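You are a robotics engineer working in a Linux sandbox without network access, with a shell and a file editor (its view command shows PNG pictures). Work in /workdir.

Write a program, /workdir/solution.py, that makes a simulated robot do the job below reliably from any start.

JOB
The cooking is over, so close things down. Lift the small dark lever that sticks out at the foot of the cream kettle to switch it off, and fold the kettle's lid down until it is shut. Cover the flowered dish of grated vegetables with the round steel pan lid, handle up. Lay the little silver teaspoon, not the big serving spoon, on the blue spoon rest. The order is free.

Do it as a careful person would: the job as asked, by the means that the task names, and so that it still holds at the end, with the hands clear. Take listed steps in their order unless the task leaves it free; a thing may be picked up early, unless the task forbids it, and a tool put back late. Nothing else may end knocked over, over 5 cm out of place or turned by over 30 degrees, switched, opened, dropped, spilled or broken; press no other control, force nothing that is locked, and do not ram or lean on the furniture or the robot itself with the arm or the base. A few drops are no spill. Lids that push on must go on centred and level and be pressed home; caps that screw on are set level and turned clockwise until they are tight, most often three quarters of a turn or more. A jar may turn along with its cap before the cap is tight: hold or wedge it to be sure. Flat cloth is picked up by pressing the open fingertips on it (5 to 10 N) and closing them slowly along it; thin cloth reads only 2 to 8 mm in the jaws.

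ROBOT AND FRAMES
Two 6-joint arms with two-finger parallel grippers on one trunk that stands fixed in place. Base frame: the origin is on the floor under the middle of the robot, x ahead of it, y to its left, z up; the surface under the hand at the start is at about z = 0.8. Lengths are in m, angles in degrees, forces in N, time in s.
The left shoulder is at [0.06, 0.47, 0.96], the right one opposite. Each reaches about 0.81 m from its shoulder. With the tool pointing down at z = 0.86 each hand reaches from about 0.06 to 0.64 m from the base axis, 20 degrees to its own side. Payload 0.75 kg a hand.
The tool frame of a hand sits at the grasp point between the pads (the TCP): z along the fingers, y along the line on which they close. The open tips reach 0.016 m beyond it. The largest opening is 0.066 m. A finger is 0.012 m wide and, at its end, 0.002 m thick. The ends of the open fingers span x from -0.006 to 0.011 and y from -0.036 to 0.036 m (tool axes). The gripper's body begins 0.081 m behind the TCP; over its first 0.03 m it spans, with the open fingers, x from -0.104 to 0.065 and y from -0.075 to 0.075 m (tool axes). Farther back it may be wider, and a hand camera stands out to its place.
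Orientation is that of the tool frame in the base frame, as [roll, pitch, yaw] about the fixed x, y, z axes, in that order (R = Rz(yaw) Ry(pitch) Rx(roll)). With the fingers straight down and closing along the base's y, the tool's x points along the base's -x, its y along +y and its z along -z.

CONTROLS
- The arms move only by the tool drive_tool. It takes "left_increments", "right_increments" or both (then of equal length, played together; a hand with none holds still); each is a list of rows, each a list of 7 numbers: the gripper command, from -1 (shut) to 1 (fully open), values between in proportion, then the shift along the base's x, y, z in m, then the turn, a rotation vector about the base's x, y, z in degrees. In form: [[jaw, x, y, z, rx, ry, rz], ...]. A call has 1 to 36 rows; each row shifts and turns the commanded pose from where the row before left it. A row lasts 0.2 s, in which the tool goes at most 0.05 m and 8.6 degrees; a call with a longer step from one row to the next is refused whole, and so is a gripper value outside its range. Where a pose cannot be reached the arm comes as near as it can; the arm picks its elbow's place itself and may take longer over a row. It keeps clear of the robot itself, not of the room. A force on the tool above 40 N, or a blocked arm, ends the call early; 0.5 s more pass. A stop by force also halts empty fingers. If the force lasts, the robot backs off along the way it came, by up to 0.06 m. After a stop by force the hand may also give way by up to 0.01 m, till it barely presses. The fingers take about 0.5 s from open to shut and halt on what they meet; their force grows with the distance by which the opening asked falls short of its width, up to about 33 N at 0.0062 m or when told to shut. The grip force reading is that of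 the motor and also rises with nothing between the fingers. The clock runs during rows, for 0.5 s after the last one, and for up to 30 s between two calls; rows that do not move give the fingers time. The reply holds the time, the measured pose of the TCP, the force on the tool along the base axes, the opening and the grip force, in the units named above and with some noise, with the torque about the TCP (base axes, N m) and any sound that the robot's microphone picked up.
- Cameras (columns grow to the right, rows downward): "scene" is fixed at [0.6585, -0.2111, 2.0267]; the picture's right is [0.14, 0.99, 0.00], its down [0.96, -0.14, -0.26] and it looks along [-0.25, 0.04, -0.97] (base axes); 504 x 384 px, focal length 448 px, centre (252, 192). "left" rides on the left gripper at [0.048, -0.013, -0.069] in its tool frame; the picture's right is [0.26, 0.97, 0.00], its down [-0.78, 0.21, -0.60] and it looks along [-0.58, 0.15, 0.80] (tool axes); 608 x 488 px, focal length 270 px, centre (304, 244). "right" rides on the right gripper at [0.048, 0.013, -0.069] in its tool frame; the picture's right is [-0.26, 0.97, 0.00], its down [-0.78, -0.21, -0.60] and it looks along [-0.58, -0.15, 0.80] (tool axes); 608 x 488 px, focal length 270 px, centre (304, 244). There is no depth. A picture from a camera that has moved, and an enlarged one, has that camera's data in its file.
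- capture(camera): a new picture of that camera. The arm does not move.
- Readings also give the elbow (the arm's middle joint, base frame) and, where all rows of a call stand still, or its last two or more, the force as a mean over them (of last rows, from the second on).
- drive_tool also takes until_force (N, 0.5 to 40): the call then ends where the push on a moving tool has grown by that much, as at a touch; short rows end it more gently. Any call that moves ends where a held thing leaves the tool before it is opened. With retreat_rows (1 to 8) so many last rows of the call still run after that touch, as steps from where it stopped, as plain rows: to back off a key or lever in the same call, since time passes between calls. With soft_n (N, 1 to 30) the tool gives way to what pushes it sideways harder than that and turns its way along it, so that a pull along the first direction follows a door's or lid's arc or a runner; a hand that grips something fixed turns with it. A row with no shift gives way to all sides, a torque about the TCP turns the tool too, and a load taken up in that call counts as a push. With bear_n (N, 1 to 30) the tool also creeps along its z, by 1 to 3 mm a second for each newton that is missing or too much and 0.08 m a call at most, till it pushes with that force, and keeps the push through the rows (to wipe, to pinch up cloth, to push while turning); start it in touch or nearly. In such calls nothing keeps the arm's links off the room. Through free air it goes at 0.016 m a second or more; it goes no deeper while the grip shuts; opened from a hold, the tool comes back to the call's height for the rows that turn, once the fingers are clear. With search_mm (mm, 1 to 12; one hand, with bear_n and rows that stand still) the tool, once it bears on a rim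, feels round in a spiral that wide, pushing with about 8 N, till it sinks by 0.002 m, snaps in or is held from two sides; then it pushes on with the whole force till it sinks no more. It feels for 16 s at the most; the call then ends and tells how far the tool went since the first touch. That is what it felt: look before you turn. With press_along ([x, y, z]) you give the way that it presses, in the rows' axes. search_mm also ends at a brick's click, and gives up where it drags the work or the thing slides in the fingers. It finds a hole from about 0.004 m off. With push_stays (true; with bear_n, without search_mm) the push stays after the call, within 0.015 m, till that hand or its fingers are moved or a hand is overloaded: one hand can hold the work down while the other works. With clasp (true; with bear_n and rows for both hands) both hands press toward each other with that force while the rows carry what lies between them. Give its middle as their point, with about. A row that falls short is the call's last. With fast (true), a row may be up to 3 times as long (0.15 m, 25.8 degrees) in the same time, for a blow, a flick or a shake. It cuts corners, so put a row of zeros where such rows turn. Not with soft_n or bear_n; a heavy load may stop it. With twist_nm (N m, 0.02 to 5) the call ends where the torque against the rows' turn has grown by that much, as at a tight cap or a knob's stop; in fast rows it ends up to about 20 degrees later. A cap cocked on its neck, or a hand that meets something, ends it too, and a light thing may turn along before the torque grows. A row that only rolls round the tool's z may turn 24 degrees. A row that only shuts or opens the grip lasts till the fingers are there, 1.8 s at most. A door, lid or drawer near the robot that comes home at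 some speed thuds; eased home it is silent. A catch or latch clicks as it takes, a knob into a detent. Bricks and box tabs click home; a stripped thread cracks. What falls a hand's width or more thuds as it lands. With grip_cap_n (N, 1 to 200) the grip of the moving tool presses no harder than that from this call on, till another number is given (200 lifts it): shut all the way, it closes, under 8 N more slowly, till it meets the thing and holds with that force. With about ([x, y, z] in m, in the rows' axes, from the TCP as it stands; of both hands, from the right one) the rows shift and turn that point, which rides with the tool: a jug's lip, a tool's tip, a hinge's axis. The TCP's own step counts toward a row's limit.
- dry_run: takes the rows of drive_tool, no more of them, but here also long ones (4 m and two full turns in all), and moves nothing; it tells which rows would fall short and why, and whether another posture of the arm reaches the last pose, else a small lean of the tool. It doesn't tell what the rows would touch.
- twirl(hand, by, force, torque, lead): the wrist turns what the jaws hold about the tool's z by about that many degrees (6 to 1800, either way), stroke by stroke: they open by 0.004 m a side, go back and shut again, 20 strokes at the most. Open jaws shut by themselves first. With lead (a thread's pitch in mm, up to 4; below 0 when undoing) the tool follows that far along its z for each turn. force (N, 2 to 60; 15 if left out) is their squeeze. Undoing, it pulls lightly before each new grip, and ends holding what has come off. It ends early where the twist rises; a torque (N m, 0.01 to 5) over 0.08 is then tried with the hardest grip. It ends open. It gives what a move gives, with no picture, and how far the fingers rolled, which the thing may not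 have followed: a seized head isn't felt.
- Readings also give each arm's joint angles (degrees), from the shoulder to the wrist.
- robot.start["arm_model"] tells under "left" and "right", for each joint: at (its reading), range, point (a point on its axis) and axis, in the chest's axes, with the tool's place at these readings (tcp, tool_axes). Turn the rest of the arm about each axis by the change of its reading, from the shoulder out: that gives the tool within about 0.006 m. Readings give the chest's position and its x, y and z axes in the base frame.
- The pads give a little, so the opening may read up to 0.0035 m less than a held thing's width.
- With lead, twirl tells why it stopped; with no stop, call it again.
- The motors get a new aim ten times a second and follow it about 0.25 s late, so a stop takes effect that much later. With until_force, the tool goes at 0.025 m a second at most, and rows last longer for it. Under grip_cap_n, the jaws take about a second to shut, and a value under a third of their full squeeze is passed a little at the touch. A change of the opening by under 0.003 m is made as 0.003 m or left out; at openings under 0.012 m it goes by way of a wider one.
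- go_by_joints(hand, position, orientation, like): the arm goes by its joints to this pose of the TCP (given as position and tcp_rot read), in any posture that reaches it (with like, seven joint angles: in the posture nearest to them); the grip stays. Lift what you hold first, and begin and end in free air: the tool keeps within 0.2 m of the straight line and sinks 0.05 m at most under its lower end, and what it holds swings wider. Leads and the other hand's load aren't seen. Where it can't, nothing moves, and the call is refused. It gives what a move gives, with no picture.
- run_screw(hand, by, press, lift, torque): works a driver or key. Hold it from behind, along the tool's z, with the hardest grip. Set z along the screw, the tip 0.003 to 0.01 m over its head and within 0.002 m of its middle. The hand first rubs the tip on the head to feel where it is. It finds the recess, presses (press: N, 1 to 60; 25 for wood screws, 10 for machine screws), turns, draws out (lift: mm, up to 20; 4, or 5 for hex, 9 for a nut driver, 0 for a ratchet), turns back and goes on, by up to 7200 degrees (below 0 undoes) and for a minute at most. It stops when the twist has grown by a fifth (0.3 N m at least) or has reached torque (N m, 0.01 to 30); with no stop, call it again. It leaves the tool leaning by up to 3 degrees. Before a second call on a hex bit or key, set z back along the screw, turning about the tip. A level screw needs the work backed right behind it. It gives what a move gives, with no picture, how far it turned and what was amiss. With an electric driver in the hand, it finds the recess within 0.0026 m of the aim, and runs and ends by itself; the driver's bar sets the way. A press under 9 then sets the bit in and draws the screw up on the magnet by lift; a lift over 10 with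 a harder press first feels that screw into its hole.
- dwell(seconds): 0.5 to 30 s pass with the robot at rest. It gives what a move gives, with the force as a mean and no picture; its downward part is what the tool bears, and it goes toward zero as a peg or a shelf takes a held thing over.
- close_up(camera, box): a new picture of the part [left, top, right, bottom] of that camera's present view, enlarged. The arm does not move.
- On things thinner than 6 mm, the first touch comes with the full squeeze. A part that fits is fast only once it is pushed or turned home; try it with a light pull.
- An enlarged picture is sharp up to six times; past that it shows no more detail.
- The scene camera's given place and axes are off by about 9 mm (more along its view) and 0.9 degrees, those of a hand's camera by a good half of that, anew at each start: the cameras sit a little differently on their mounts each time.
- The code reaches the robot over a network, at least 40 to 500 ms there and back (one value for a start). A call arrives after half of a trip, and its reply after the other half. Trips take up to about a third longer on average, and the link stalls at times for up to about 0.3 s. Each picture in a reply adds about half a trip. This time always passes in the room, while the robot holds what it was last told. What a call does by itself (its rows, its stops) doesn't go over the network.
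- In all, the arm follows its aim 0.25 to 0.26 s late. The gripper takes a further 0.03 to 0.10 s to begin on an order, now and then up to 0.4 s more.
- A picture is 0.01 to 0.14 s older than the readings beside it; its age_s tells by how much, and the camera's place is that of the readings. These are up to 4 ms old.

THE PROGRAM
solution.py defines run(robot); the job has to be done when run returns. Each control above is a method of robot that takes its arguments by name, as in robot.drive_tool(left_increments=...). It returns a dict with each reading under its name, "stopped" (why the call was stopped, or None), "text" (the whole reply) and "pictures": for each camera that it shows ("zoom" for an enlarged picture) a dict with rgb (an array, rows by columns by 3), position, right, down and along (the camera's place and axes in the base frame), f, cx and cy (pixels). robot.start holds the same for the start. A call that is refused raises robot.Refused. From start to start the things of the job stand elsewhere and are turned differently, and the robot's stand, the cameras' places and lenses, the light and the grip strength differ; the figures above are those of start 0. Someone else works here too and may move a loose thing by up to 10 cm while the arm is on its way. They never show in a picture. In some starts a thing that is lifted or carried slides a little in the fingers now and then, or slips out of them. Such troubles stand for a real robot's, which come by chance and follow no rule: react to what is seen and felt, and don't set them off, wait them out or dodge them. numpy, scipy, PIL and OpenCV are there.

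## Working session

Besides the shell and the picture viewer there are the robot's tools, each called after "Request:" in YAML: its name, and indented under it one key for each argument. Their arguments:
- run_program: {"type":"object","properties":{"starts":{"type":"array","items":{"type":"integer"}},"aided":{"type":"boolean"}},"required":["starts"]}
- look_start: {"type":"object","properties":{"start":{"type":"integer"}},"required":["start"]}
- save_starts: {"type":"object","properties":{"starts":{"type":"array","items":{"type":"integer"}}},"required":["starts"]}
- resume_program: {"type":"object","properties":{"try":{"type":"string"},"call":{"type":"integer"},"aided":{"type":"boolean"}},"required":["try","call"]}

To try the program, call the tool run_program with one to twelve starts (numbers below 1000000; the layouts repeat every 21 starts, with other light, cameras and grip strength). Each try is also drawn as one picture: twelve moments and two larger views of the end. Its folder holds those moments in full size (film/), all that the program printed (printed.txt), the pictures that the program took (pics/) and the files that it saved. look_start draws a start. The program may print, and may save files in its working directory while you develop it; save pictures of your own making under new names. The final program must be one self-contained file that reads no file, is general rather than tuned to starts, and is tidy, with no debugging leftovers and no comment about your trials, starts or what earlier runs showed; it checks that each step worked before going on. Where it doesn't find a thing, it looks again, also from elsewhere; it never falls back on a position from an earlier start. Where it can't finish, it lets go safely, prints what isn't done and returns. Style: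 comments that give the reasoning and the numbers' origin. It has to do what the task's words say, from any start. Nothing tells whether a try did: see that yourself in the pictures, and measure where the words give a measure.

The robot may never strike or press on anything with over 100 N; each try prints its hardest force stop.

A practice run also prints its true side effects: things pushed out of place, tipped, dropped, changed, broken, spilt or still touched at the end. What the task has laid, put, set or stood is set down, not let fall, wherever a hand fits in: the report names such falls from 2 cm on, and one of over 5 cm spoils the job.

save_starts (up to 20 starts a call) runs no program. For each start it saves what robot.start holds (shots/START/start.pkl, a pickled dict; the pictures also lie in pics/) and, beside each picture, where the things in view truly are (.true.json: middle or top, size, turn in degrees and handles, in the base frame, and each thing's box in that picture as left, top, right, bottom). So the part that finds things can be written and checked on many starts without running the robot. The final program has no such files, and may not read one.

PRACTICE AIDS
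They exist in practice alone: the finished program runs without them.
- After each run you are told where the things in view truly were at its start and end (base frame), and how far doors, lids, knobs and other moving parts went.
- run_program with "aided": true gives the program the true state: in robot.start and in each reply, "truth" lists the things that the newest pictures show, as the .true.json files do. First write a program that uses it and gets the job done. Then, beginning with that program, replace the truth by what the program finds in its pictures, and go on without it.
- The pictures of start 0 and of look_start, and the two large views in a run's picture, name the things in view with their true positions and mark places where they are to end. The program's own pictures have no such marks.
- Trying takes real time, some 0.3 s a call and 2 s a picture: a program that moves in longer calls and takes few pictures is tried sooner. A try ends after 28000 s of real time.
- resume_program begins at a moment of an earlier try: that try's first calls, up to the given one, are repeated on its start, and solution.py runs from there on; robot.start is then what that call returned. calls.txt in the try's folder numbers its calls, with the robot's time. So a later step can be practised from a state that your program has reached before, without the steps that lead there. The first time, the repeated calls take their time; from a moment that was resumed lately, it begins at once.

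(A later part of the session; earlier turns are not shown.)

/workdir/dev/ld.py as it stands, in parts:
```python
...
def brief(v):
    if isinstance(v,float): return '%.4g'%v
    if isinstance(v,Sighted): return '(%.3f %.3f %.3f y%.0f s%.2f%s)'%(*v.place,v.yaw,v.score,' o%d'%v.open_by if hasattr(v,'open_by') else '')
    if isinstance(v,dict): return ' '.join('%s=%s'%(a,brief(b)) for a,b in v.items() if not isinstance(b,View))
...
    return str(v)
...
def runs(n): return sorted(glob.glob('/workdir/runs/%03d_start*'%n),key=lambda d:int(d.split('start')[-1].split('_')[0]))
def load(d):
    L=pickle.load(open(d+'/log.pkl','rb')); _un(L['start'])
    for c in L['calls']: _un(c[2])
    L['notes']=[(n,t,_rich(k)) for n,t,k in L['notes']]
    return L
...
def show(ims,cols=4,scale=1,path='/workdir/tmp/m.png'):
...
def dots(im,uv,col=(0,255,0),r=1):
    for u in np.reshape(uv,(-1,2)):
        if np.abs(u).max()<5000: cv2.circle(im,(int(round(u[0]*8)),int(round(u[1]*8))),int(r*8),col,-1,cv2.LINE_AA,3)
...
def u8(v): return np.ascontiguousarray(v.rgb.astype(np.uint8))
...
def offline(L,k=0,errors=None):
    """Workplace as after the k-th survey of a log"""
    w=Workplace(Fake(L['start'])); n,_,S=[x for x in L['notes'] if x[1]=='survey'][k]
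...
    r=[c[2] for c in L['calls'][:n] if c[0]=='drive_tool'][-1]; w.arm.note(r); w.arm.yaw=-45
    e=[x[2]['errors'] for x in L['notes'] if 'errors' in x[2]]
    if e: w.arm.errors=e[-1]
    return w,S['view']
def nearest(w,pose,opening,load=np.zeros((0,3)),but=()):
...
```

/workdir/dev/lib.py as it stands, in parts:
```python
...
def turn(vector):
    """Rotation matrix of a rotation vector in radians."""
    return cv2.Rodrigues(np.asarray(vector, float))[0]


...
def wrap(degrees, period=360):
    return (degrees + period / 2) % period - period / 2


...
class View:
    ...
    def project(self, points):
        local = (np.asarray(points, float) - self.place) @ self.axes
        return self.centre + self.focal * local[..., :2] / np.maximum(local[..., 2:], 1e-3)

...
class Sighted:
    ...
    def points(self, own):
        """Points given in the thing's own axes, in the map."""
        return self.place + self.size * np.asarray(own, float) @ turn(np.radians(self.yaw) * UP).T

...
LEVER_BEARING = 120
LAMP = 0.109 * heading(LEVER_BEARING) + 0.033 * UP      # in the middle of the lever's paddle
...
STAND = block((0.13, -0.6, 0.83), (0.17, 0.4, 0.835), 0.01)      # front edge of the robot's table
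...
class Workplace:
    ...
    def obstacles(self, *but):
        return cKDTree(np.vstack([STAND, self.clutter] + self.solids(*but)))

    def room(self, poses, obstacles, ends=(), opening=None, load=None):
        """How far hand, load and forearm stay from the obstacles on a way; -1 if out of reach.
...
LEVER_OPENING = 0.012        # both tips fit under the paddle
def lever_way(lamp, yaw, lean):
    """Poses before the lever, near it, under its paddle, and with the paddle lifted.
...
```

```bash
cd /workdir; cat dev/src/50_job.py
```

```text
# ---------------------------------------------------------------- the workplace

# The part of the counter that the right arm can work on, and a pose from which the arm
# hides none of it from the scene camera.
MIDDLE, EXTENT = np.array([0.52, -0.22, TOP]), (0.34, 0.52)
ASIDE = hand_pose([0.2, -0.7, 1.08], -45)
STAND = block((0.13, -0.6, 0.83), (0.17, 0.4, 0.835), 0.01)      # front edge of the robot's table
ROOMY = 0.025                                # clearance that is wanted on the way
FINDERS = {'spoon': find_spoon, 'rest': find_rest, 'dish': find_dish, 'lid': find_lid,
           'kettle': find_kettle, 'stirrer': find_stirrer}


def blank(view, mask, solid):
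    """Set a mask to 0 where a convex solid shows in the view."""
    cv2.fillConvexPoly(mask, cv2.convexHull(np.int32(view.project(solid))), 0)


def find_clutter(view, solids):
    """Points on whatever stands on the counter besides the known solids.

    One picture tells no heights.  Small things (a sponge) are taken as 0.035 m high,
    large ones (the hob) as 0.09 m, which is what they measure from the side.
    """
    step = 0.005
    raster = grid(MIDDLE + 0.01 * UP, np.add(EXTENT, 0.05), step)
    unknown = view.free.copy()
    for solid in solids:
        blank(view, unknown, solid)
    bare = np.uint8(view.sample(wood(view), raster) > 0.3)
    # The counter begins at its front edge; before that lies the floor.
    counter = np.zeros_like(bare)
    boards = cv2.findNonZero(cv2.morphologyEx(bare, cv2.MORPH_OPEN, np.ones((7, 7))))
    if boards is not None:
        cv2.fillConvexPoly(counter, cv2.convexHull(np.vstack([boards, boards + [0, len(bare)]])), 1)
    other = cv2.erode(counter, np.ones((3, 3))) & (1 - bare) & (view.sample(unknown, raster) > 0.99)
    other = cv2.morphologyEx(other, cv2.MORPH_OPEN, np.ones((5, 5)))
    count, labels = cv2.connectedComponents(other)
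    warm, heights = view.sample(hues(view)[1], raster), np.zeros(other.shape)
    for label in range(1, count):
        blob = np.uint8(labels == label)
        wider = cv2.dilate(blob, np.ones((5, 5))) > 0
        # Glare also greys the wood, but it fades out gently, where a thing has an edge.
        if np.percentile(warm[wider & (blob == 0)], 75) - np.median(warm[blob > 0]) > 0.2:
            if blob.sum() * step ** 2 < 0.012:
                heights[blob > 0] = 0.035
            else:
                heights[cv2.dilate(blob, np.ones((9, 9))) > 0] = 0.09        # knobs stand out by 0.02 m
    return np.vstack([raster[heights >= z] + (z - 0.01) * UP for z in (0.005, 0.02, 0.035, 0.055, 0.075, 0.09)])


def roomiest(options, rooms, enough, least=0.003):
    """The first option with enough room, else the roomiest; rooms(option) yields its clearances."""
    best = None
    for option in options:
        found = enough
        for room in rooms(option):
            found = min(found, room)
            if found <= least:
                break
        else:
            best, least = option, found
            if least >= enough:
                break
    if best is None:
        raise Trouble('the hand finds no room')
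    mark('room', room=float(least))  # DEV
    return best


class Workplace:
    """What is where, and how the hand gets about without touching it."""

    def __init__(self, robot):
        self.robot = robot
        self.arm = Arm(robot)
        self.things = {}
        self.clutter = np.zeros((0, 3))
        self.load = np.zeros((0, 3))          # the carried thing, from the tips in tool axes
        self.way_back = []                    # poses by which it can be put down again
        self.map = self.view = None
        self.missing = set()
        self.lever_lifted = False

    # -- keeping clear

    def solids(self, *but):
        """The convex parts of all things but the named ones."""
        return [thing.points(part) for name, thing in self.things.items() if name not in but
                for part in ([SOLIDS[name]] if name != 'kettle' else
                             [part for part, _ in kettle_parts(thing.open_by)])]

    def obstacles(self, *but):
        return cKDTree(np.vstack([STAND, self.clutter] + self.solids(*but)))

    def room(self, poses, obstacles, ends=(), opening=None, load=None):
        """How far hand, load and forearm stay from the obstacles on a way; -1 if out of reach.

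        Close to 'ends', poses at which a way has to begin or end, it can't be much roomier
        than they are; that is not held against it.
        """
        arm, rows = self.arm, between([poses[0], *poses], 0.075)
        route = arm.route(rows)
        if route is None:
            return -1.0
        solid = np.vstack([hand_solid(arm.opening if opening is None else opening),
                           self.load if load is None else load])
        least = 0.04
        for pose, joints in zip(rows, route):
            axes = hand_axes(pose)
            room = min(obstacles.query(pose[:3] + solid @ axes.T, distance_upper_bound=0.04)[0].min(),
                       obstacles.query(np.linspace(*arm.bones(joints)[1:], 8))[0].min() - FOREARM_RADIUS,
                       # The counter's height is known twice as well as the obstacles' places.
                       2 * ((GRIPPER - TIP) @ axes[2] + pose[2] - TOP).min(),
                       # A straight elbow or wrist can't follow, which counts as a lack of room.
                       (np.degrees(joints[2]) - 35) / 1000, (np.degrees(joints[4]) - 5) / 700)
            if all(room < there - 0.004 + 0.2 * np.linalg.norm((pose - end) * ([1] * 3 + [0.002] * 3))
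                   for end, there in ends):
                least = min(least, room)
        return least

    def way(self, start, goal, obstacles, **hand):
        """The shortest way between two poses that is roomy, else the roomiest."""
        ends = [(pose, self.room([pose], obstacles, **hand)) for pose in (start, goal)]
        if ends[1][1] == -1:
            raise Trouble('the place is out of reach')
        # It may leave either end upward, toward the shoulder or away from it.
        stops = [shifted(pose, rise * UP + inward * heading(bearing(self.arm.chain.shoulder - pose[:3])))
                 for pose in (start, goal) for rise in (0, 0.025, 0.08, 0.2) for inward in (0, 0.08, 0.16, -0.06)]
        last = len(stops) // 2

        @functools.lru_cache(None)
        def leg(a, b):
            return self.room([stops[a], stops[b]], obstacles, ends, **hand)

        def length(pair):
            # Heights count threefold: what slips from the fingers should not fall far.
            places = np.array([stops[i][:3] for i in (0, *pair, last)]) * [1, 1, 3]
            return np.linalg.norm(np.diff(places, axis=0), axis=1).sum()

        pairs = sorted(itertools.product(range(last), range(last, 2 * last)), key=length)
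        a, b = roomiest(pairs, lambda p: itertools.starmap(leg, ((0, p[0]), (p[1], last), p)), ROOMY, 0.006)
        return [stops[i] for i in dict.fromkeys((a, b, last)) if i]

    def travel(self, goal, but=(), speed=0.15, within=None):
        self.arm.move(*self.way(self.arm.pose, goal, self.obstacles(*but)), speed=speed, within=within)

    # -- looking

    def from_above(self, centre, reach, detail=0.0008):
        """The scene camera's view, with what the arm hides masked out."""
        view = scene_view(self.robot, centre, reach, detail)
        shoulder, elbow, wrist = self.arm.bones(self.arm.joints)
        tip, axes = self.arm.placed(self.arm.joints)
        for part in GRIPPER_PARTS + [fingers(self.arm.opening)]:
            blank(view, view.free, tip + (part - TIP) @ axes.T)
        for a, b in ((shoulder, elbow), (elbow, wrist)):
            blank(view, view.free, rod(a, b, FOREARM_RADIUS + 0.01))
        return view

    def survey(self):
        """With the arm aside, find all things from above."""
        view = self.view = scene_view(self.robot, MIDDLE, EXTENT, 0.0011)
        self.missing = set()
        for name, finder in FINDERS.items():
            found = finder(view, MIDDLE, EXTENT)
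            if found:
                self.things[name] = found
            else:
                self.missing.add(name)
        if 'dish' in self.missing and 'dish' in self.things:
            dish = DISH.search(view, self.things['dish'].place, 0.11, 2)[0]
            lid = find_grooves(view, dish.place + ON_DISH * UP, 0.03)
            if lid:
                lid.yaw = strap_direction(view, lid)[0]
                self.things.update(dish=dish, lid=lid)
                self.missing -= {'dish', 'lid'}
        self.clutter = find_clutter(view, self.solids('stirrer'))
        if self.map is None:
            self.map = CounterMap([view], MIDDLE, np.add(EXTENT, 0.06))
        mark('survey', view=view, things=copy.deepcopy(self.things), missing=self.missing, errors=self.arm.errors)  # DEV

    def place_view(self, joints, view):
        """Refine the calibration with a hand camera's view; returns it at its best pose."""
        arm = self.arm
        known = len(arm.sightings)
        match, seen, information = self.map.locate(
            view.moved(*arm.camera(joints)), *((8, 0.07) if known == 0 else (4, 0.03) if known < 3 else (0, 0)))
        # A true match correlates at 0.7 to 0.95, a false one under 0.6.
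        if match > 0.7:
            arm.learn(joints, seen, information)
        return view.moved(*arm.camera(joints))

    def look(self):
        return self.place_view(self.arm.joints, self.arm.picture())

    def calibrate(self):
        """Look at the counter from four unlike postures."""
        arm, shots = self.arm, []
        for pose in (hand_pose([0.33, -0.56, 0.97], 10, 5), hand_pose([0.40, -0.42, 0.94], -70, 20, 0),
                     hand_pose([0.36, -0.42, 0.93], 75, 15, 0), hand_pose([0.30, -0.25, 0.97], 40, 15)):
            self.travel(pose)
            shots.append((arm.joints, arm.picture()))
        arm.mount = find_mount([view for _, view in shots], arm.lens, arm.opening)
        for shot in shots:
            self.place_view(*shot)
```

```bash
cd /workdir; cat dev/src/60_steps.py; cat dev/spy.py; cat dev/ld.py; cat dev/t_0.py
```

```text
# ---------------------------------------------------------------- picking up and setting down

def held(name, grip):
    """A thing's solid as seen from the tips, in the tool's axes."""
    return (SOLIDS[name] - grip[:3]) @ hand_axes(grip)


def pick_up(place, name, outline, grip, opening):
    """Come down on a thing, looking at each stage whether it is still there, and grip it."""
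    arm, thing = place.arm, place.things[name]
    arm.set_opening(max(opening, 0.03))
    place.travel(backed(thing.pose(grip), 0.05), within=0.003)
    for distance in (0.02, 0.0, None):
        view = place.look()
        seen = outline.fit(view, thing, partly=True)
        mark('pick', name=name, score=seen.score, d=seen.place - thing.place, yaw=seen.yaw - thing.yaw, tip=arm.tip, view=view)  # DEV
        # A thing fits with 0.65 or more where it lies, bare counter with 0.1.
        if seen.score < 0.35 or gap(seen.place, thing.place) > 0.015:
            raise Trouble('the %s is no longer where it was' % name)
        if distance is not None:
            thing = place.things[name] = Sighted(seen.place, seen.yaw)
            if arm.order != opening:
                arm.set_opening(opening)
            # Creeping is for free air; the last stretch is short enough to come out right.
            arm.move(backed(thing.pose(grip), distance), speed=0.04, within=0.0015 if distance else 0.003)
    arm.set_opening(0.0)
    mark('grip', name=name, opening=arm.opening, tip=arm.tip - thing.pose(grip)[:3])  # DEV
    check_hold(place, name)
    place.load, place.way_back = held(name, grip), [arm.pose]


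def check_hold(place, name):
    # Empty jaws read 0; the spoon's handle and the lid's strap read 0.005.
    if place.arm.opening < 0.001:
        raise Trouble('the %s is not in the hand' % name)


def set_down(place, seat, opening):
    """Lower the load to a pose and let go.  No creeping here: it would press ever harder."""
    arm = place.arm
    arm.move(seat, speed=0.03)
    if arm.tip[2] > seat[2] + 0.005:
        arm.move(seat)
    mark('down', view=arm.picture(), tip=arm.tip - seat[:3], force=arm.reply['right_contact_force'])  # DEV
    arm.set_opening(opening)
    place.load, place.way_back = np.zeros((0, 3)), []
    arm.move(backed(arm.pose, 0.045), speed=0.06)


# ---------------------------------------------------------------- the teaspoon

SPOON_OPENING = 0.02
SPOON_CARRY = 0.042          # of its foot over the counter: the rest's rim is 0.028 m high
IN_REST = np.array([0.01, -0.003, 0.011])       # its foot on the rest's floor


def spoon_plans(spoon, rest):
    """(grip, seat) pairs, the plainest first: bowl in bowl, and with an upright hand.

    The grip is at the spoon's balance, where its handle arches 0.01 m off the counter.  The
    hand leans along the spoon, or if need be across it, to keep clear of what stands near.
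    """
    leans = [(0, 0)] + [(lean, way) for lean in (12, 24, 35) for way in (0, 180)]
    leans += [(lean, way) for lean in (12, 24, 33, 42) for way in (90, 270, 45, 135, 225, 315)]
    for reverse, (lean, way) in itertools.product((0, 180), leans):
        tip = [0.003, 0, 0.004 + 0.006 * np.sin(np.radians(lean))]
        pairs = [(yaw, wrap(rest.yaw + reverse - spoon.yaw) + more)
                 for yaw in wrap(spoon.yaw, 180) + np.array([-180, 0, 180]) for more in (-360, 0, 360)]
        for yaw, swing in sorted(pairs, key=lambda p: max(abs(p[0] - 45), abs(p[0] + p[1] - 20))):
            if abs(yaw - 45) < 170 and abs(yaw + swing - 20) < 170:
                yield (hand_pose(tip, yaw - spoon.yaw, lean, way),
                       Sighted(rest.points(IN_REST), spoon.yaw + swing))


def lay_spoon(place):
    arm, spoon, rest = place.arm, place.things['spoon'], place.things['rest']
    obstacles = place.obstacles('spoon'), place.obstacles('spoon', 'rest')

    def rooms(plan):
        for thing, others in zip((spoon, plan[1]), obstacles):
            pose = thing.pose(plan[0])
            yield place.room([backed(pose, 0.05), pose], others, opening=SPOON_OPENING)

    grip, seat = roomiest(spoon_plans(spoon, rest), rooms, 0.01)
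    mark('plan', grip=grip, seat=seat)  # DEV
    pick_up(place, 'spoon', SPOON, grip, SPOON_OPENING)
    raised = backed(arm.pose, -SPOON_CARRY / hand_axes(grip)[2, 2])
    place.way_back.insert(0, raised)
    arm.move(raised, speed=0.06)
    check_hold(place, 'spoon')
    mark('lifted', view=arm.picture())  # DEV
    place.travel(shifted(seat.pose(grip), (SPOON_CARRY - IN_REST[2]) * UP), but=['spoon'], speed=0.1, within=0.002)
    check_hold(place, 'spoon')
    view = place.look()
    seen = REST.fit(view, rest, partly=True)
    mark('rest', score=seen.score, d=seen.place - rest.place, yaw=seen.yaw - rest.yaw, view=view)  # DEV
    if seen.score < 0.5 or gap(seen.place, rest.place) > 0.02:
        raise Trouble('the rest is no longer where it was')
    set_down(place, seat.pose(grip), 0.018)


def spoon_laid(place):
    """The spoon's outline lies within the rest's."""
    if place.missing & {'spoon', 'rest'}:
        return False
    rim = cv2.convexHull(np.float32(place.things['rest'].points(REST.edge)[:, :2]))
    return all(cv2.pointPolygonTest(rim, (x, y), True) > -0.005
               for x, y, _ in place.things['spoon'].points(SPOON.edge))


# ---------------------------------------------------------------- the kettle's lever and lid

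LEVER_OPENING = 0.012        # both tips fit under the paddle


def lever_way(lamp, yaw, lean):
    """Poses before the lever, near it, under its paddle, and with the paddle lifted.

    The paddle ends 0.0145 m before the lamp and rises by 0.013 m.  Only the upper corners of
    the tips go under it: any deeper, the fingers' sloping backs would push the kettle.
    """
    return [hand_pose(lamp - back * heading(yaw) + rise * UP, yaw, lean - less)
            for back, rise, less in ((0.055, 0.03, 12), (0.032, -0.02, 0), (0.014, -0.02, 0), (0.0135, -0.006, 0))]


def lift_lever(place):
    arm, kettle = place.arm, place.things['kettle']
    lamp, others = find_lamp(place.view, kettle), place.obstacles('kettle')
    lamp = kettle.points(LAMP) if lamp is None else lamp
    ahead = wrap(kettle.yaw + LEVER_BEARING - 180)
    yaw, lean = roomiest(((ahead + off, lean) for lean in (50, 42) for off in (0, -12, 12, -25, 25)),
                         lambda way: [place.room(lever_way(lamp, *way), others, opening=LEVER_OPENING)], 0.018)
    mark('plan', yaw=yaw, lean=lean, lamp=lamp - kettle.points(LAMP))  # DEV
    arm.set_opening(FULL_OPENING)
    place.travel(lever_way(lamp, yaw, lean)[0], within=0.003)
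    view = place.look()
    seen = find_lamp(view, kettle)
    if seen is not None:
        # The view from above tells best how far off the lamp is, this one its side and height.
        ray = seen - view.place
        seen = view.place + ray * gap(lamp, view.place) / gap(seen, view.place)
        mark('seen', d=seen - lamp)  # DEV
        lamp = seen
    elif place.lever_lifted:
        return
    # If the paddle slid off the tips before, they go 0.002 m deeper each time.
    before, near, under, lifted = lever_way(lamp + 0.002 * place.attempt * heading(yaw), yaw, lean)
    arm.set_opening(LEVER_OPENING)
    arm.move(near, speed=0.06, within=0.0015)
    arm.move(under, speed=0.03)
    mark('under', tip=(arm.tip - lamp) @ turn(np.radians(yaw) * UP))  # DEV
    for _ in range(3):
        arm.move(lifted, speed=0.02)
        mark('up', tip=(arm.tip - lamp) @ turn(np.radians(yaw) * UP), heard=arm.reply.get('heard'))  # DEV
        if 'click' in str(arm.reply.get('heard')):
            break
    arm.move(shifted(arm.pose, -0.03 * heading(yaw) - 0.002 * UP), before, speed=0.06)
    arm.set_opening(FULL_OPENING)
    if find_lamp(place.look(), kettle) is not None:
        raise Trouble('the lamp still shines')
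    place.lever_lifted = True


def lever_off(place):
    return place.lever_lifted and find_lamp(place.view, place.things['kettle']) is None


def flap_way(kettle, yaw, lean):
    """The tips' way behind the lid as it folds down: beside its knob, which would catch them."""
    def at(angle, off):
        return Sighted(kettle.place, wrap(kettle.yaw)).pose(
            hand_pose(swung(np.array([0.012, 0.032, 0.223 + off]), angle), yaw, lean))

    angles = np.linspace(kettle.open_by, 0, 7)
    return [at(angles[0], 0.04)] + [at(angle, 0) for angle in angles] + [at(0, 0.04)]


def fold_flap(place):
    arm, kettle, others = place.arm, place.things['kettle'], place.obstacles('kettle')
    hand = roomiest(itertools.product((-20, -35, 0), (45, 55, 62, 70)),
                    lambda hand: [place.room(flap_way(kettle, *hand), others, opening=0.004)], ROOMY)
    mark('plan', hand=hand)  # DEV
    way = flap_way(kettle, *hand)
    arm.set_opening(0.004)
    place.travel(way[0], within=0.003)
    arm.move(*way[1:-1], speed=0.05)
    mark('pressed', tip=arm.tip - way[-2][:3], heard=arm.reply.get('heard'))  # DEV
    arm.move(way[-1], speed=0.06)
    kettle.open_by = 0


def flap_shut(place):
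    return 'kettle' not in place.missing and place.things['kettle'].open_by == 0


# ---------------------------------------------------------------- the pan lid

LID_OPENING = 0.045
LID_CARRY = 0.07             # of its rim over the counter: the dish is 0.05 m high


def lid_grips(lid, shoulder):
    """Grips on the middle of the strap, over the lid's balance, leaning along the strap."""
    outward = bearing(lid.place - shoulder)
    yaw = outward + wrap(lid.yaw - outward, 180) - lid.yaw
    askew = wrap(outward - lid.yaw - yaw)
    for way, lean in itertools.product(yaw + np.array([0, 10, askew / 2, askew]), (38, 45, 30, 52, 20, 0)):
        fingers_way = hand_axes(hand_pose(UP, yaw, lean, way))[:, 2]
        yield hand_pose(0.031 * UP + 0.011 * fingers_way, yaw, lean, way)


def lid_lifts(lid, grip):
    """Ways to lift the lid: it first slides out from under what may hang over it."""
    start = shifted(lid.pose(grip), 0.003 * UP)
    for distance in (0, 0.02, 0.035, 0.05, 0.07, 0.09):
        for way in range(0, 360, 20) if distance else [0]:
            slid = shifted(start, distance * heading(way))
            yield [slid, shifted(slid, (TOP + LID_CARRY - 0.003 - lid.place[2]) * UP)]


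def cover_dish(place):
    arm, lid, dish = place.arm, place.things['lid'], place.things['dish']
    others, but_dish = place.obstacles('lid'), place.obstacles('lid', 'dish')
    grip = roomiest(lid_grips(lid, arm.chain.shoulder), lambda grip: [place.room(
        [backed(lid.pose(grip), 0.05), lid.pose(grip)], others, opening=LID_OPENING)], 0.02)
    hand = dict(opening=0.005, load=held('lid', grip))

    def over(centre, swing):
        return Sighted(at_height(centre, TOP + LID_CARRY), lid.yaw + swing).pose(grip)

    swing = roomiest(np.array([0, -20, 20, -40, 40]), lambda swing: [place.room(
        [over(dish.place, swing), shifted(over(dish.place, swing), (ON_DISH - LID_CARRY) * UP)],
        but_dish, opening=LID_OPENING)], 0.02)
    end = [(over(dish.place, swing), place.room([over(dish.place, swing)], others, **hand))]

    def rooms(lift):
        yield place.room(lift, others, **hand)
        yield place.room([lift[1], end[0][0]], but_dish, end, **hand)

    slid, raised = roomiest(lid_lifts(lid, grip), rooms, 0.015)
    mark('plan', grip=grip, swing=swing, slide=(slid - lid.pose(grip))[:3])  # DEV
    pick_up(place, 'lid', LID, grip, LID_OPENING)
    arm.move(shifted(arm.pose, 0.003 * UP), slid, speed=0.04)
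    place.way_back = [raised, slid]
    arm.move(raised, speed=0.06)
    for _ in range(4):
        check_hold(place, 'lid')
        goal = over(dish.place, swing)
        arm.move(goal, speed=0.1, within=0.003)
        foot = arm.tip - goal[:3] + at_height(dish.place, TOP + LID_CARRY)
        view = place.from_above(dish.place + ON_DISH * UP, 0.17)
        seen = find_grooves(view, foot, 0.025)
        slip = np.zeros(3) if seen is None else seen.place - foot
        mark('over', above=copy.deepcopy(view), view=arm.picture(), slip=slip, seen=seen, opening=arm.opening)  # DEV
        blank(view, view.free, circle(foot + slip + 0.005 * UP, LID_RADIUS + 0.004))
        found = DISH.search(view, dish.place, 0.11, 3, partly=True)[0]
        mark('dish', found=found, d=found.place - dish.place)  # DEV
        if found.score < 0.6 or gap(found.place, dish.place) < 0.01:
            break
        dish = place.things['dish'] = found
    else:
        raise Trouble('the dish does not stay put')
    check_hold(place, 'lid')
    if gap(slip, np.zeros(3)) > 0.003:
        arm.move(shifted(goal, -slip), speed=0.04, within=0.002)
    set_down(place, shifted(goal, (ON_DISH - LID_CARRY) * UP - slip), LID_OPENING)


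def dish_covered(place):
    if place.missing & {'lid', 'dish'}:
        return False
    return gap(place.things['lid'].place, place.things['dish'].place) < 0.01


# ---------------------------------------------------------------- the whole job

# What is to hold at the end, its check, the step for it and the things that this needs.
# The spoon goes first, as it may lie in the way to the lever.  The lever goes before the
# kettle's lid, as the shut kettle would come to the boil and switch itself off.
STEPS = (('the teaspoon on the rest', spoon_laid, lay_spoon, {'spoon', 'rest'}),
         ('the kettle switched off', lever_off, lift_lever, {'kettle'}),
         ("the kettle's lid shut", flap_shut, fold_flap, {'kettle'}),
         ('the dish covered', dish_covered, cover_dish, {'lid', 'dish'}))
TRIES = 6


def let_go(place):
    """After trouble: put back what is still held, and draw the hand away."""
    arm = place.arm
    if place.way_back and arm.opening > 0.001:
        place.travel(place.way_back[0], but=['spoon', 'lid'], speed=0.1)
        set_down(place, place.way_back[-1], SPOON_OPENING)
    else:
        place.load, place.way_back = np.zeros((0, 3)), []
        arm.move(backed(arm.pose, 0.04), speed=0.06)


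def run(robot):
    place = Workplace(robot)
    place.arm.move(hand_pose([0.27, -0.45, 1.1], 0), ASIDE, speed=0.2)
    place.survey()
    place.calibrate()
    tries = dict.fromkeys((step[0] for step in STEPS), 0)
    while True:
        left = [step for step in STEPS if not step[1](place)]
        doable = [step for step in left if tries[step[0]] < TRIES]
        if not doable:
            break
        aim, _, act, needs = doable[0]
        place.attempt = tries[aim]
        tries[aim] += 1
        mark('step', aim=aim)  # DEV
        try:
            if needs & place.missing:
                raise Trouble('not found: %s' % ', '.join(needs & place.missing))
            act(place)
        except Trouble as trouble:
            print('%s: %s' % (aim, str(trouble)[:90]))
            mark('trouble', t=str(trouble)[:90])  # DEV
            if place.arm.tip[2] < 1.06 or act is fold_flap:
                let_go(place)
        place.travel(ASIDE)
        place.survey()
    for step in left:
        print('Not done:', step[0])

import pickle as _pk, traceback as _tb, time as _time
LOG={'calls':[],'notes':[]}
def _strip(r):
    r=dict(r)
    if r.get('pictures'): r['pictures']={k:{a:(b if a!='rgb' else cv2.imencode('.png',b)[1]) for a,b in p.items()} for k,p in r['pictures'].items()}
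    return r
def _flat(v):
    if isinstance(v,View): return v.__dict__|{'_view':1,'rgb':cv2.imencode('.png',v.rgb.clip(0,255).astype(np.uint8))[1],'free':cv2.imencode('.png',v.free.astype(np.uint8))[1]}
    if isinstance(v,Sighted): return dict(v.__dict__,_sighted=1)
    if isinstance(v,dict): return {a:_flat(b) for a,b in v.items()}
    return v
def mark(tag,**k): LOG['notes'].append((len(LOG['calls']),tag,_flat(k)))
class Spy:
    def __init__(s,r): s._r=r; s.start=r.start; s.Refused=r.Refused; s.truth={}; s._t(r.start); LOG['start']=_strip(r.start)
    def _t(s,r):
        for t in r.get('truth') or []: s.truth[t['name']]=t
    def __getattr__(s,n):
        f=getattr(s._r,n)
        def g(**k):
            try: r=f(**k)
            except s.Refused as e:
                LOG['calls'].append((n,k,{'refused':str(e)})); raise
            s._t(r); LOG['calls'].append((n,k,_strip(r))); return r
        return g
_run=run
def run(robot):
    t=_time.process_time()
    try: _run(Spy(robot))
    except Exception: print(_tb.format_exc()[-1500:])
    print('calls',len(LOG['calls']),'pics',sum(c[0] in('capture','close_up') for c in LOG['calls']),'cpu %.0f'%(_time.process_time()-t))
    _pk.dump(LOG,open('log.pkl','wb'))
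import pickle,cv2,glob,sys,time,numpy as np
sys.path.insert(0,'/workdir/dev')
from lib import *
import lib; lib.mark=lambda *a,**k:None
np.set_printoptions(precision=4,suppress=True,linewidth=200)
def _un(r):
    for p in (r.get('pictures') or {}).values():
        if p['rgb'].ndim<3: p['rgb']=cv2.imdecode(p['rgb'],1)
    return r
def _rich(v):
    if not isinstance(v,dict): return v
    if '_view' in v: return asview(v|{'rgb':cv2.imdecode(v['rgb'],1),'free':cv2.imdecode(v['free'],0)})
    if '_sighted' in v: s=Sighted([0,0,0]); s.__dict__.update(v); return s
    return {a:_rich(b) for a,b in v.items()}
def brief(v):
    if isinstance(v,float): return '%.4g'%v
    if isinstance(v,Sighted): return '(%.3f %.3f %.3f y%.0f s%.2f%s)'%(*v.place,v.yaw,v.score,' o%d'%v.open_by if hasattr(v,'open_by') else '')
    if isinstance(v,dict): return ' '.join('%s=%s'%(a,brief(b)) for a,b in v.items() if not isinstance(b,View))
    if isinstance(v,np.ndarray): return np.array2string(v,precision=3,separator=',').replace('\n','').replace(' ','')
    return str(v)
def notes(L,*tags):
    for n,t,k in L['notes']:
        if not tags or t in tags: print(n,t,brief(k))
def runs(n): return sorted(glob.glob('/workdir/runs/%03d_start*'%n),key=lambda d:int(d.split('start')[-1].split('_')[0]))
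def load(d):
    L=pickle.load(open(d+'/log.pkl','rb')); _un(L['start'])
    for c in L['calls']: _un(c[2])
    L['notes']=[(n,t,_rich(k)) for n,t,k in L['notes']]
    return L
def pic(r): return list(r['pictures'].values())[0]
def show(ims,cols=4,scale=1,path='/workdir/tmp/m.png'):
    out=[]
    for im in ims:
        im=np.asarray(im,np.float32)
        if im.ndim==2: im=np.dstack([im]*3)
        out.append(cv2.resize(np.clip(im,0,255).astype(np.uint8),None,fx=scale,fy=scale,interpolation=cv2.INTER_AREA if scale<1 else cv2.INTER_CUBIC))
    h=max(i.shape[0] for i in out); w=max(i.shape[1] for i in out)
    W=np.zeros((h*((len(out)+cols-1)//cols),w*cols,3),np.uint8)
    for k,i in enumerate(out): W[h*(k//cols):h*(k//cols)+i.shape[0],w*(k%cols):w*(k%cols)+i.shape[1]]=i
    cv2.imwrite(path,W[...,::-1])
def dots(im,uv,col=(0,255,0),r=1):
    for u in np.reshape(uv,(-1,2)):
        if np.abs(u).max()<5000: cv2.circle(im,(int(round(u[0]*8)),int(round(u[1]*8))),int(r*8),col,-1,cv2.LINE_AA,3)
def text(im,t,y=16): cv2.putText(im,str(t),(4,y),0,.5,(255,255,0),1,cv2.LINE_AA)
def u8(v): return np.ascontiguousarray(v.rgb.astype(np.uint8))
def asview(d):
    v=View.__new__(View); v.__dict__.update(d); v.rgb=v.rgb.astype(np.float32); v.free=v.free.astype(np.float32); return v
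def data(d):
    L=pickle.load(open(d+'/log.pkl','rb')); D={'dir':d,'L':L}
    for n,tag,k in L['notes']:
        if tag=='survey': D['survey']=asview(k['view'])
        if tag=='zoom': D['z '+k['name']]=asview(k['view'])
        if tag=='look': D[k['name']]=asview(k['view']); D['n '+k['name']]=k
        if tag=='end': D.update(k)
    D['truth0']={t['name']:t for t in L['start']['truth']}
    return D
DS=sorted(glob.glob('/workdir/runs/00[89]_start*'),key=lambda d:int(d.split('start')[-1]))
class Fake:
    def __init__(s,start): s.start=start
def offline(L,k=0,errors=None):
    """Workplace as after the k-th survey of a log"""
    w=Workplace(Fake(L['start'])); n,_,S=[x for x in L['notes'] if x[1]=='survey'][k]
    w.things=dict(S['things']); w.clutter=find_clutter(S['view'],w.solids('stirrer')); w.view=S['view']
    r=[c[2] for c in L['calls'][:n] if c[0]=='drive_tool'][-1]; w.arm.note(r); w.arm.yaw=-45
    e=[x[2]['errors'] for x in L['notes'] if 'errors' in x[2]]
    if e: w.arm.errors=e[-1]
    return w,S['view']
def nearest(w,pose,opening,load=np.zeros((0,3)),but=()):
    P=pose[:3]+np.vstack([hand_solid(opening),load])@hand_axes(pose).T; out={}
    G={'stand':STAND,'clutter':w.clutter}
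    for n in w.things:
        if n not in but: G[n]=np.vstack(w.solids(*[m for m in w.things if m!=n]))
    for n,g in G.items():
        d,i=cKDTree(g).query(P); j=d.argmin()
        if d[j]<.04: out[n]=(round(d[j]*1e3),tuple((g[i[j]]).round(3)))
    j=w.arm.route([pose])
    return out,(np.degrees(j[-1]).round().astype(int) if j else None)
```

View /workdir/start0/pics/000_scene.png

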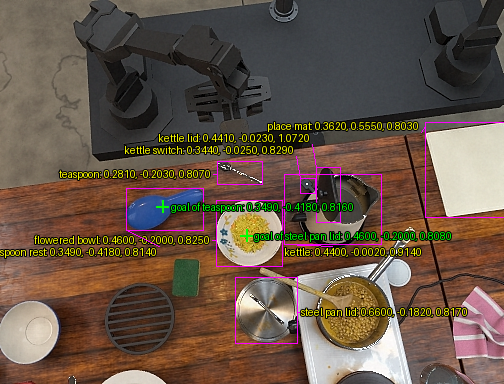

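```bash
cd /workdir; ls runs | tail -30; cat > tmp/lv.py <<'E'
import sys; sys.path.insert(0,'dev')
from ld import *
for d in runs(12):
    L=load(d); ks=[x for x in L['notes'] if x[1]=='survey']
    w,view=offline(L,min(1,len(ks)-1)); w.attempt=0
    k=w.things['kettle']; lamp=k.points(LAMP); ahead=wrap(k.yaw+LEVER_BEARING-180)
    print(d[-10:],brief(k),'ahead %.0f'%ahead, 'lamp',lamp)
    others=w.obstacles('kettle')
    for lean in (50,42):
      for off in (0,-12,12):
        way=lever_way(lamp,ahead+off,lean)
        print('  ',lean,off,'%.3f'%w.room(way,others,opening=LEVER_OPENING),[nearest(w,p,LEVER_OPENING,but=('kettle',)) for p in way[:2]])
E
python3 tmp/lv.py 2>&1 | sed 's/np.float64//g; s/array//g'
```

```text
002_start1
004_start0
005_start0
006_start0
006_start2
006_start3
007_start0
007_start3
008_start0
008_start1
009_start11
009_start18
009_start19
009_start3
009_start5
009_start7
009_start8
009_start9
010_start4
011_start0
011_start4
011_start7
012_start0
012_start11
012_start18
012_start19
012_start5
012_start7
012_start0 (0.439 0.043 0.800 y91 s0.83 o82) ahead 31 lamp [ 0.345 -0.013  0.833]
   50 0 0.019 [({}, ([ 69,  18, 113, -52,  29,  82])), ({'stand': (19, ((0.17), (-0.065), (0.835)))}, ([  70,   28,  117, -101,   30,  132]))]
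   50 -12 0.014 [({}, ([ 73,  22, 106, -50,  41,  92])), ({'stand': (14, ((0.17), (-0.036), (0.835)))}, ([ 74,  31, 109, -82,  40, 125]))]
   50 12 0.015 [({}, ([ 64,  15, 117, -47,  18,  65])), ({'stand': (31, ((0.17), (-0.105), (0.835)))}, ([  65,   25,  121, -128,   22,  147]))]
   42 0 0.028 [({}, ([ 67,  19, 107, -32,  34,  62])), ({'stand': (34, ((0.17), (-0.065), (0.835)))}, ([ 68,  27, 112, -76,  25, 107]))]
   42 -12 0.029 [({}, ([ 70,  22, 101, -35,  43,  76])), ({'stand': (29, ((0.17), (-0.026), (0.835)))}, ([ 72,  30, 106, -66,  36, 108]))]
   42 12 0.012 [({}, ([ 63,  16, 111, -22,  27,  40])), ({}, ([ 64,  24, 117, -92,  14, 110]))]
012_start5 (0.410 0.083 0.800 y92 s0.74 o82) ahead 32 lamp [0.3174 0.0252 0.833 ]
   50 0 0.003 [({}, ([ 71,  23, 103, -46,  33,  76])), ({'stand': (3, ((0.17), (-0.026), (0.835)))}, ([ 72,  33, 106, -90,  31, 121]))]
   50 -12 0.003 [({}, ([ 74,  28,  95, -45,  44,  87])), ({'stand': (3, ((0.17), (-0.016), (0.835)))}, ([ 75,  36,  98, -74,  42, 116]))]
   50 12 0.012 [({}, ([ 66,  20, 108, -40,  22,  59])), ({'stand': (12, ((0.17), (-0.065), (0.835)))}, ([  67,   30,  112, -115,   21,  134]))]
   42 0 0.013 [({}, ([ 69,  25,  97, -28,  39,  58])), ({'stand': (13, ((0.17), (-0.016), (0.835)))}, ([ 70,  32, 102, -66,  28,  96]))]
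   42 -12 0.009 [({}, ([ 72,  29,  90, -31,  48,  72])), ({'stand': (9, ((0.17), (0.014), (0.835)))}, ([ 73,  35,  95, -58,  39,  99]))]
   42 12 0.016 [({}, ([ 65,  22, 101, -19,  31,  38])), ({'stand': (23, ((0.17), (-0.055), (0.835)))}, ([ 65,  29, 107, -73,  16,  92]))]
012_start7 (0.434 0.097 0.800 y90 s0.91 o82) ahead 30 lamp [0.3399 0.0425 0.833 ]
   50 0 0.015 [({}, ([ 71,  24, 102, -43,  34,  83])), ({'stand': (15, ((0.17), (-0.016), (0.835)))}, ([ 72,  33, 106, -85,  31, 125]))]
   50 -12 0.010 [({}, ([ 74,  29,  94, -42,  45,  93])), ({'stand': (10, ((0.17), (0.024), (0.835)))}, ([ 75,  37,  97, -70,  43, 121]))]
   50 12 0.019 [({}, ([ 66,  21, 107, -39,  23,  67])), ({'stand': (26, ((0.17), (-0.046), (0.835)))}, ([  67,   30,  111, -107,   21,  136]))]
   42 0 0.030 [({}, ([ 69,  25,  96, -26,  39,  66])), ({'stand': (30, ((0.17), (-0.006), (0.835)))}, ([ 70,  32, 101, -62,  29, 101]))]
   42 -12 0.025 [({}, ([ 71,  29,  89, -28,  48,  79])), ({'stand': (25, ((0.17), (0.034), (0.835)))}, ([ 73,  36,  94, -55,  40, 105]))]
   42 12 0.017 [({}, ([ 65,  23, 101, -18,  31,  46])), ({'stand': (40, ((0.17), (-0.036), (0.835)))}, ([ 66,  30, 106, -69,  17,  97]))]
12_start11 (0.493 0.036 0.800 y90 s0.63 o82) ahead 30 lamp [ 0.3989 -0.0188  0.833 ]
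   50 0 0.026 [({}, ([ 66,  20, 108, -52,  27,  75])), ({}, ([  67,   30,  112, -105,   26,  129]))]
   50 -12 0.036 [({}, ([ 70,  24, 101, -52,  38,  87])), ({}, ([ 71,  33, 104, -86,  36, 122]))]
   50 12 0.009 [({}, ([ 61,  18, 112, -42,  16,  53])), ({}, ([  62,   28,  116, -135,   17,  147]))]
   42 0 0.023 [({}, ([ 64,  22, 101, -32,  33,  55])), ({}, ([ 65,  29, 107, -77,  22, 100]))]
   42 -12 0.040 [({}, ([ 68,  25,  96, -37,  42,  71])), ({}, ([ 69,  32, 101, -68,  33, 103]))]
   42 12 0.007 [({}, ([ 60,  19, 105, -21,  27,  32])), ({}, ([ 61,  27, 111, -87,  10,  99]))]
12_start18 (0.427 0.032 0.800 y92 s0.78 o82) ahead 32 lamp [ 0.3344 -0.0262  0.833 ]
   50 0 0.013 [({}, ([ 68,  16, 114, -49,  28,  78])), ({'stand': (13, ((0.17), (-0.085), (0.835)))}, ([  69,   26,  118, -103,   29,  133]))]
   50 -12 0.007 [({}, ([ 72,  20, 108, -48,  39,  89])), ({'stand': (7, ((0.17), (-0.046), (0.835)))}, ([ 73,  30, 111, -83,  38, 125]))]
   50 12 0.012 [({}, ([ 62,  13, 118, -41,  17,  56])), ({'stand': (24, ((0.17), (-0.115), (0.835)))}, ([  63,   24,  123, -134,   21,  150]))]
   42 0 0.025 [({}, ([ 66,  17, 108, -28,  34,  56])), ({'stand': (27, ((0.17), (-0.075), (0.835)))}, ([ 67,  25, 114, -76,  23, 105]))]
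   42 -12 0.021 [({}, ([ 69,  21, 103, -32,  42,  72])), ({'stand': (21, ((0.17), (-0.046), (0.835)))}, ([ 71,  28, 108, -65,  34, 106]))]
   42 12 0.009 [({}, ([ 61,  15, 112, -17,  27,  33])), ({'stand': (38, ((0.17), (-0.105), (0.835)))}, ([ 62,  23, 118, -94,  12, 110]))]
12_start19 (0.427 0.093 0.800 y92 s0.76 o82) ahead 32 lamp [0.3342 0.0355 0.833 ]
   50 0 0.013 [({}, ([ 73,  25, 101, -49,  34,  75])), ({'stand': (13, ((0.17), (-0.016), (0.835)))}, ([ 74,  34, 104, -89,  32, 116]))]
   50 -12 0.006 [({}, ([ 76,  30,  93, -47,  46,  84])), ({'stand': (6, ((0.17), (0.014), (0.835)))}, ([ 77,  38,  96, -75,  43, 112]))]
   50 12 0.019 [({}, ([ 69,  22, 106, -44,  23,  59])), ({'stand': (23, ((0.17), (-0.055), (0.835)))}, ([  69,   31,  110, -112,   21,  127]))]
   42 0 0.026 [({}, ([ 71,  26,  95, -31,  40,  57])), ({'stand': (26, ((0.17), (-0.016), (0.835)))}, ([ 72,  33, 100, -67,  29,  93]))]
   42 -12 0.021 [({}, ([ 74,  30,  88, -34,  49,  71])), ({'stand': (21, ((0.17), (0.014), (0.835)))}, ([ 75,  37,  92, -60,  41,  96]))]
   42 12 0.018 [({}, ([ 67,  23,  99, -24,  32,  38])), ({'stand': (37, ((0.17), (-0.046), (0.835)))}, ([ 68,  31, 105, -74,  17,  88]))]
```

```bash
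cd /workdir; cat > tmp/lv2.py <<'E'
import sys; sys.path.insert(0,'dev')
from ld import *
ims=[]
for d in runs(12)+runs(11):
    L=load(d); ks=[x for x in L['notes'] if x[1]=='survey']
    w,view=offline(L,0); T={t['name']:t for t in L['start']['truth']}
    e=w.arm.errors; P=w.arm.PIVOT
    tomap=lambda p: P+e[6:9]+(1+e[12])*(np.array(p)-P)@turn(e[9:12]).T
    out=[]
    for a,b in (('dish','flowered bowl'),('lid','steel pan lid'),('spoon','teaspoon')):
        t=T[b]; p=np.array(t.get('middle') or t.get('top'))
        out.append((w.things[a].place-p)[:2]); out.append((w.things[a].place-tomap(p))[:2])
    print(d[-10:],np.degrees(e[:6]).round(1),e[6:9].round(3),*[ (o*1e3).round() for o in out])
    im=u8(view); dots(im,view.project(STAND[::7]),(0,255,0)); dots(im,view.project(tomap(STAND[::7])),(255,0,0)); ims.append(im[:350])
show(ims[:6],2,0.7)
E
python3 tmp/lv2.py
```

```text
Traceback (most recent call last):
  File "/workdir/tmp/lv2.py", line 12, in <module>
    out.append((w.things[a].place-p)[:2]); out.append((w.things[a].place-tomap(p))[:2])
                ~~~~~~~~~~~~~~~~~^~
TypeError: unsupported operand type(s) for -: 'float' and 'NoneType'
```

View /workdir/tmp/m.png

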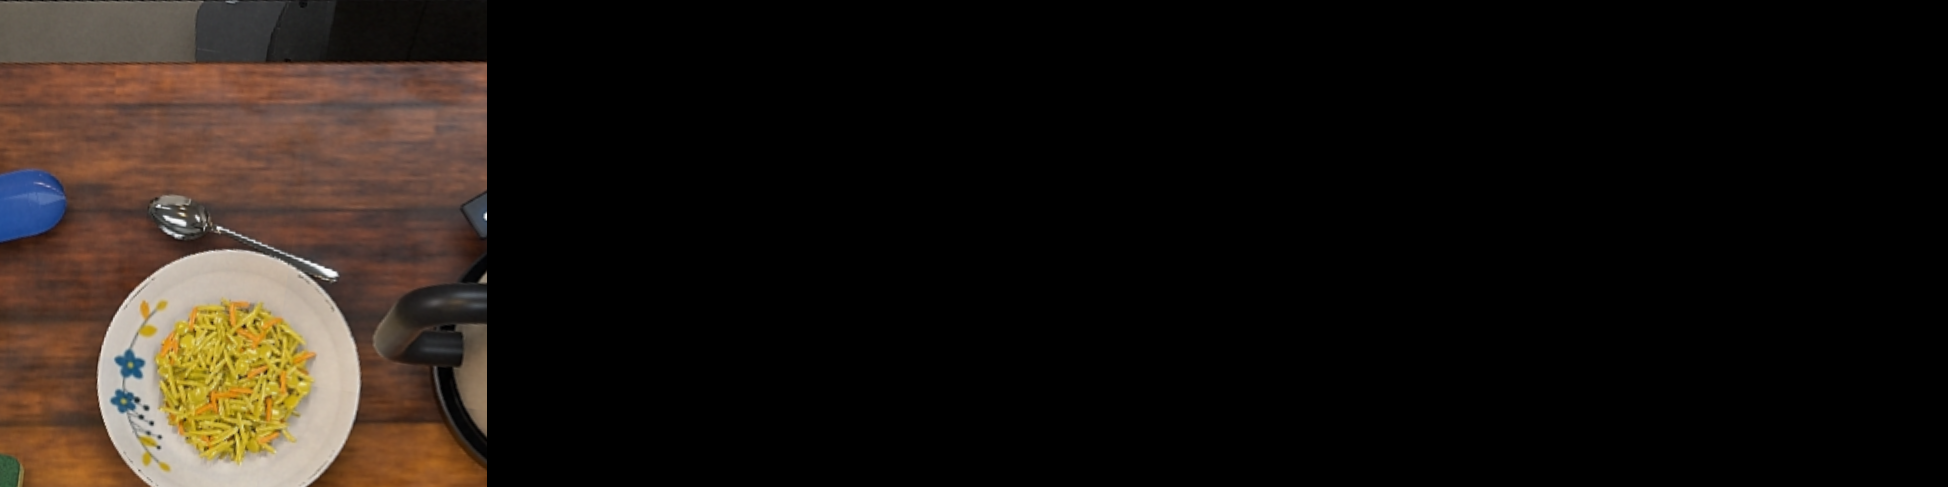

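```bash
cd /workdir; python3 - <<'E'
import sys; sys.path.insert(0,'dev')
from ld import *
L=load(runs(12)[0]); 
for t in L['start']['truth']: print(t)
E
```

```text
{'name': 'kettle switch', 'centre': [0.344, -0.025, 0.829], 'handles': [[0.339, -0.028, 0.831]], 'moves': 'turns', 'axis': [0.5, -0.87, 0.0], 'pivot': [0.377, -0.006, 0.838], 'now': 14.0, 'shut_open': [0.0, 14.0]}
{'name': 'kettle lid', 'centre': [0.441, -0.023, 1.072], 'handles': [[0.44, -0.044, 1.092]], 'moves': 'turns', 'axis': [1.0, 0.0, 0.0], 'pivot': [0.44, -0.032, 1.015], 'now': 81.7, 'shut_open': [0.0, 82.0]}
{'name': 'steel pan lid', 'centre': [0.66, -0.182, 0.817], 'size': [0.164, 0.164, 0.035], 'yaw': -90.0, 'tilt': 0, 'foot_top_z': [0.8, 0.835], 'handles': [[0.66, -0.182, 0.831]]}
{'name': 'flowered bowl', 'centre': [0.46, -0.2, 0.825], 'size': [0.175, 0.172, 0.05], 'yaw': -90.0, 'tilt': 0, 'foot_top_z': [0.8, 0.85]}
{'name': 'teaspoon', 'centre': [0.281, -0.203, 0.807], 'size': [0.14, 0.029, 0.014], 'yaw': -123.0, 'tilt': 0, 'foot_top_z': [0.8, 0.814], 'handles': [[0.291, -0.187, 0.807]]}
{'name': 'spoon rest', 'centre': [0.349, -0.418, 0.814], 'size': [0.218, 0.095, 0.028], 'yaw': -77.0, 'tilt': 0, 'foot_top_z': [0.8, 0.828]}
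{'name': 'place mat', 'centre': [0.362, 0.555, 0.803], 'size': [0.42, 0.25, 0.006], 'yaw': -90.0, 'tilt': 0, 'foot_top_z': [0.8, 0.806]}
{'name': 'kettle', 'centre': [0.44, -0.002, 0.914], 'size': [0.219, 0.156, 0.196], 'yaw': -90.0, 'tilt': 0, 'foot_top_z': [0.816, 1.012], 'handles': [[0.44, -0.095, 0.929]]}
```

```bash
cd /workdir; sed -i "s/t.get('middle') or t.get('top')/t['centre']/" tmp/lv2.py; python3 tmp/lv2.py
```

```text
012_start0 [ 0.3  0.3 -1.  -0.3 -0.1 -1.7] [-0.006  0.006 -0.   ] [ 0. 10.] [6. 3.] [ 2. 10.] [7. 4.] [-2.  9.] [4. 2.]
012_start5 [ 0.9  0.  -0.  -2.  -0.8 -0.3] [-0.031  0.002  0.   ] [-29.   1.] [ 2. -1.] [-30.   2.] [ 0. -0.] [-30.   2.] [ 1. -1.]
012_start7 [ 1.1 -0.2 -0.3 -4.8  0.1 -5.4] [-0.012  0.018 -0.003] [-7. 12.] [ 4. -7.] [-5. 10.] [ 5. -8.] [-8. 15.] [ 5. -4.]
12_start11 [-1.   0.3  0.1  4.1  1.2 -2.2] [ 0.015 -0.     0.003] [6. 6.] [-9.  6.] [5. 8.] [-8.  8.] [6. 5.] [-10.   5.]
12_start18 [ 0.3  0.6 -0.8 -1.3 -0.7 -0.6] [-0.02   0.001  0.001] [-13.   0.] [ 7. -1.] [-15.  -1.] [ 7. -2.] [-13.   1.] [6. 0.]
12_start19 [ 0.8 -0.4  0.1  0.7  0.1  3. ] [-0.002  0.001 -0.001] [-8.  9.] [-6.  7.] [-7. 13.] [-6. 11.] [-11.   8.] [-8.  6.]
011_start0 [0. 0. 0. 0. 0. 0.] [0. 0. 0.] [ 0. 10.] [ 0. 10.] [ 2. 10.] [ 2. 10.] [-2.  9.] [-2.  9.]
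011_start4 [0. 0. 0. 0. 0. 0.] [0. 0. 0.] [-7.  5.] [-7.  5.] [-9.  7.] [-9.  7.] [-6.  3.] [-6.  3.]
011_start7 [0. 0. 0. 0. 0. 0.] [0. 0. 0.] [-7. 12.] [-7. 12.] [-5. 10.] [-5. 10.] [-8. 15.] [-8. 15.]
```

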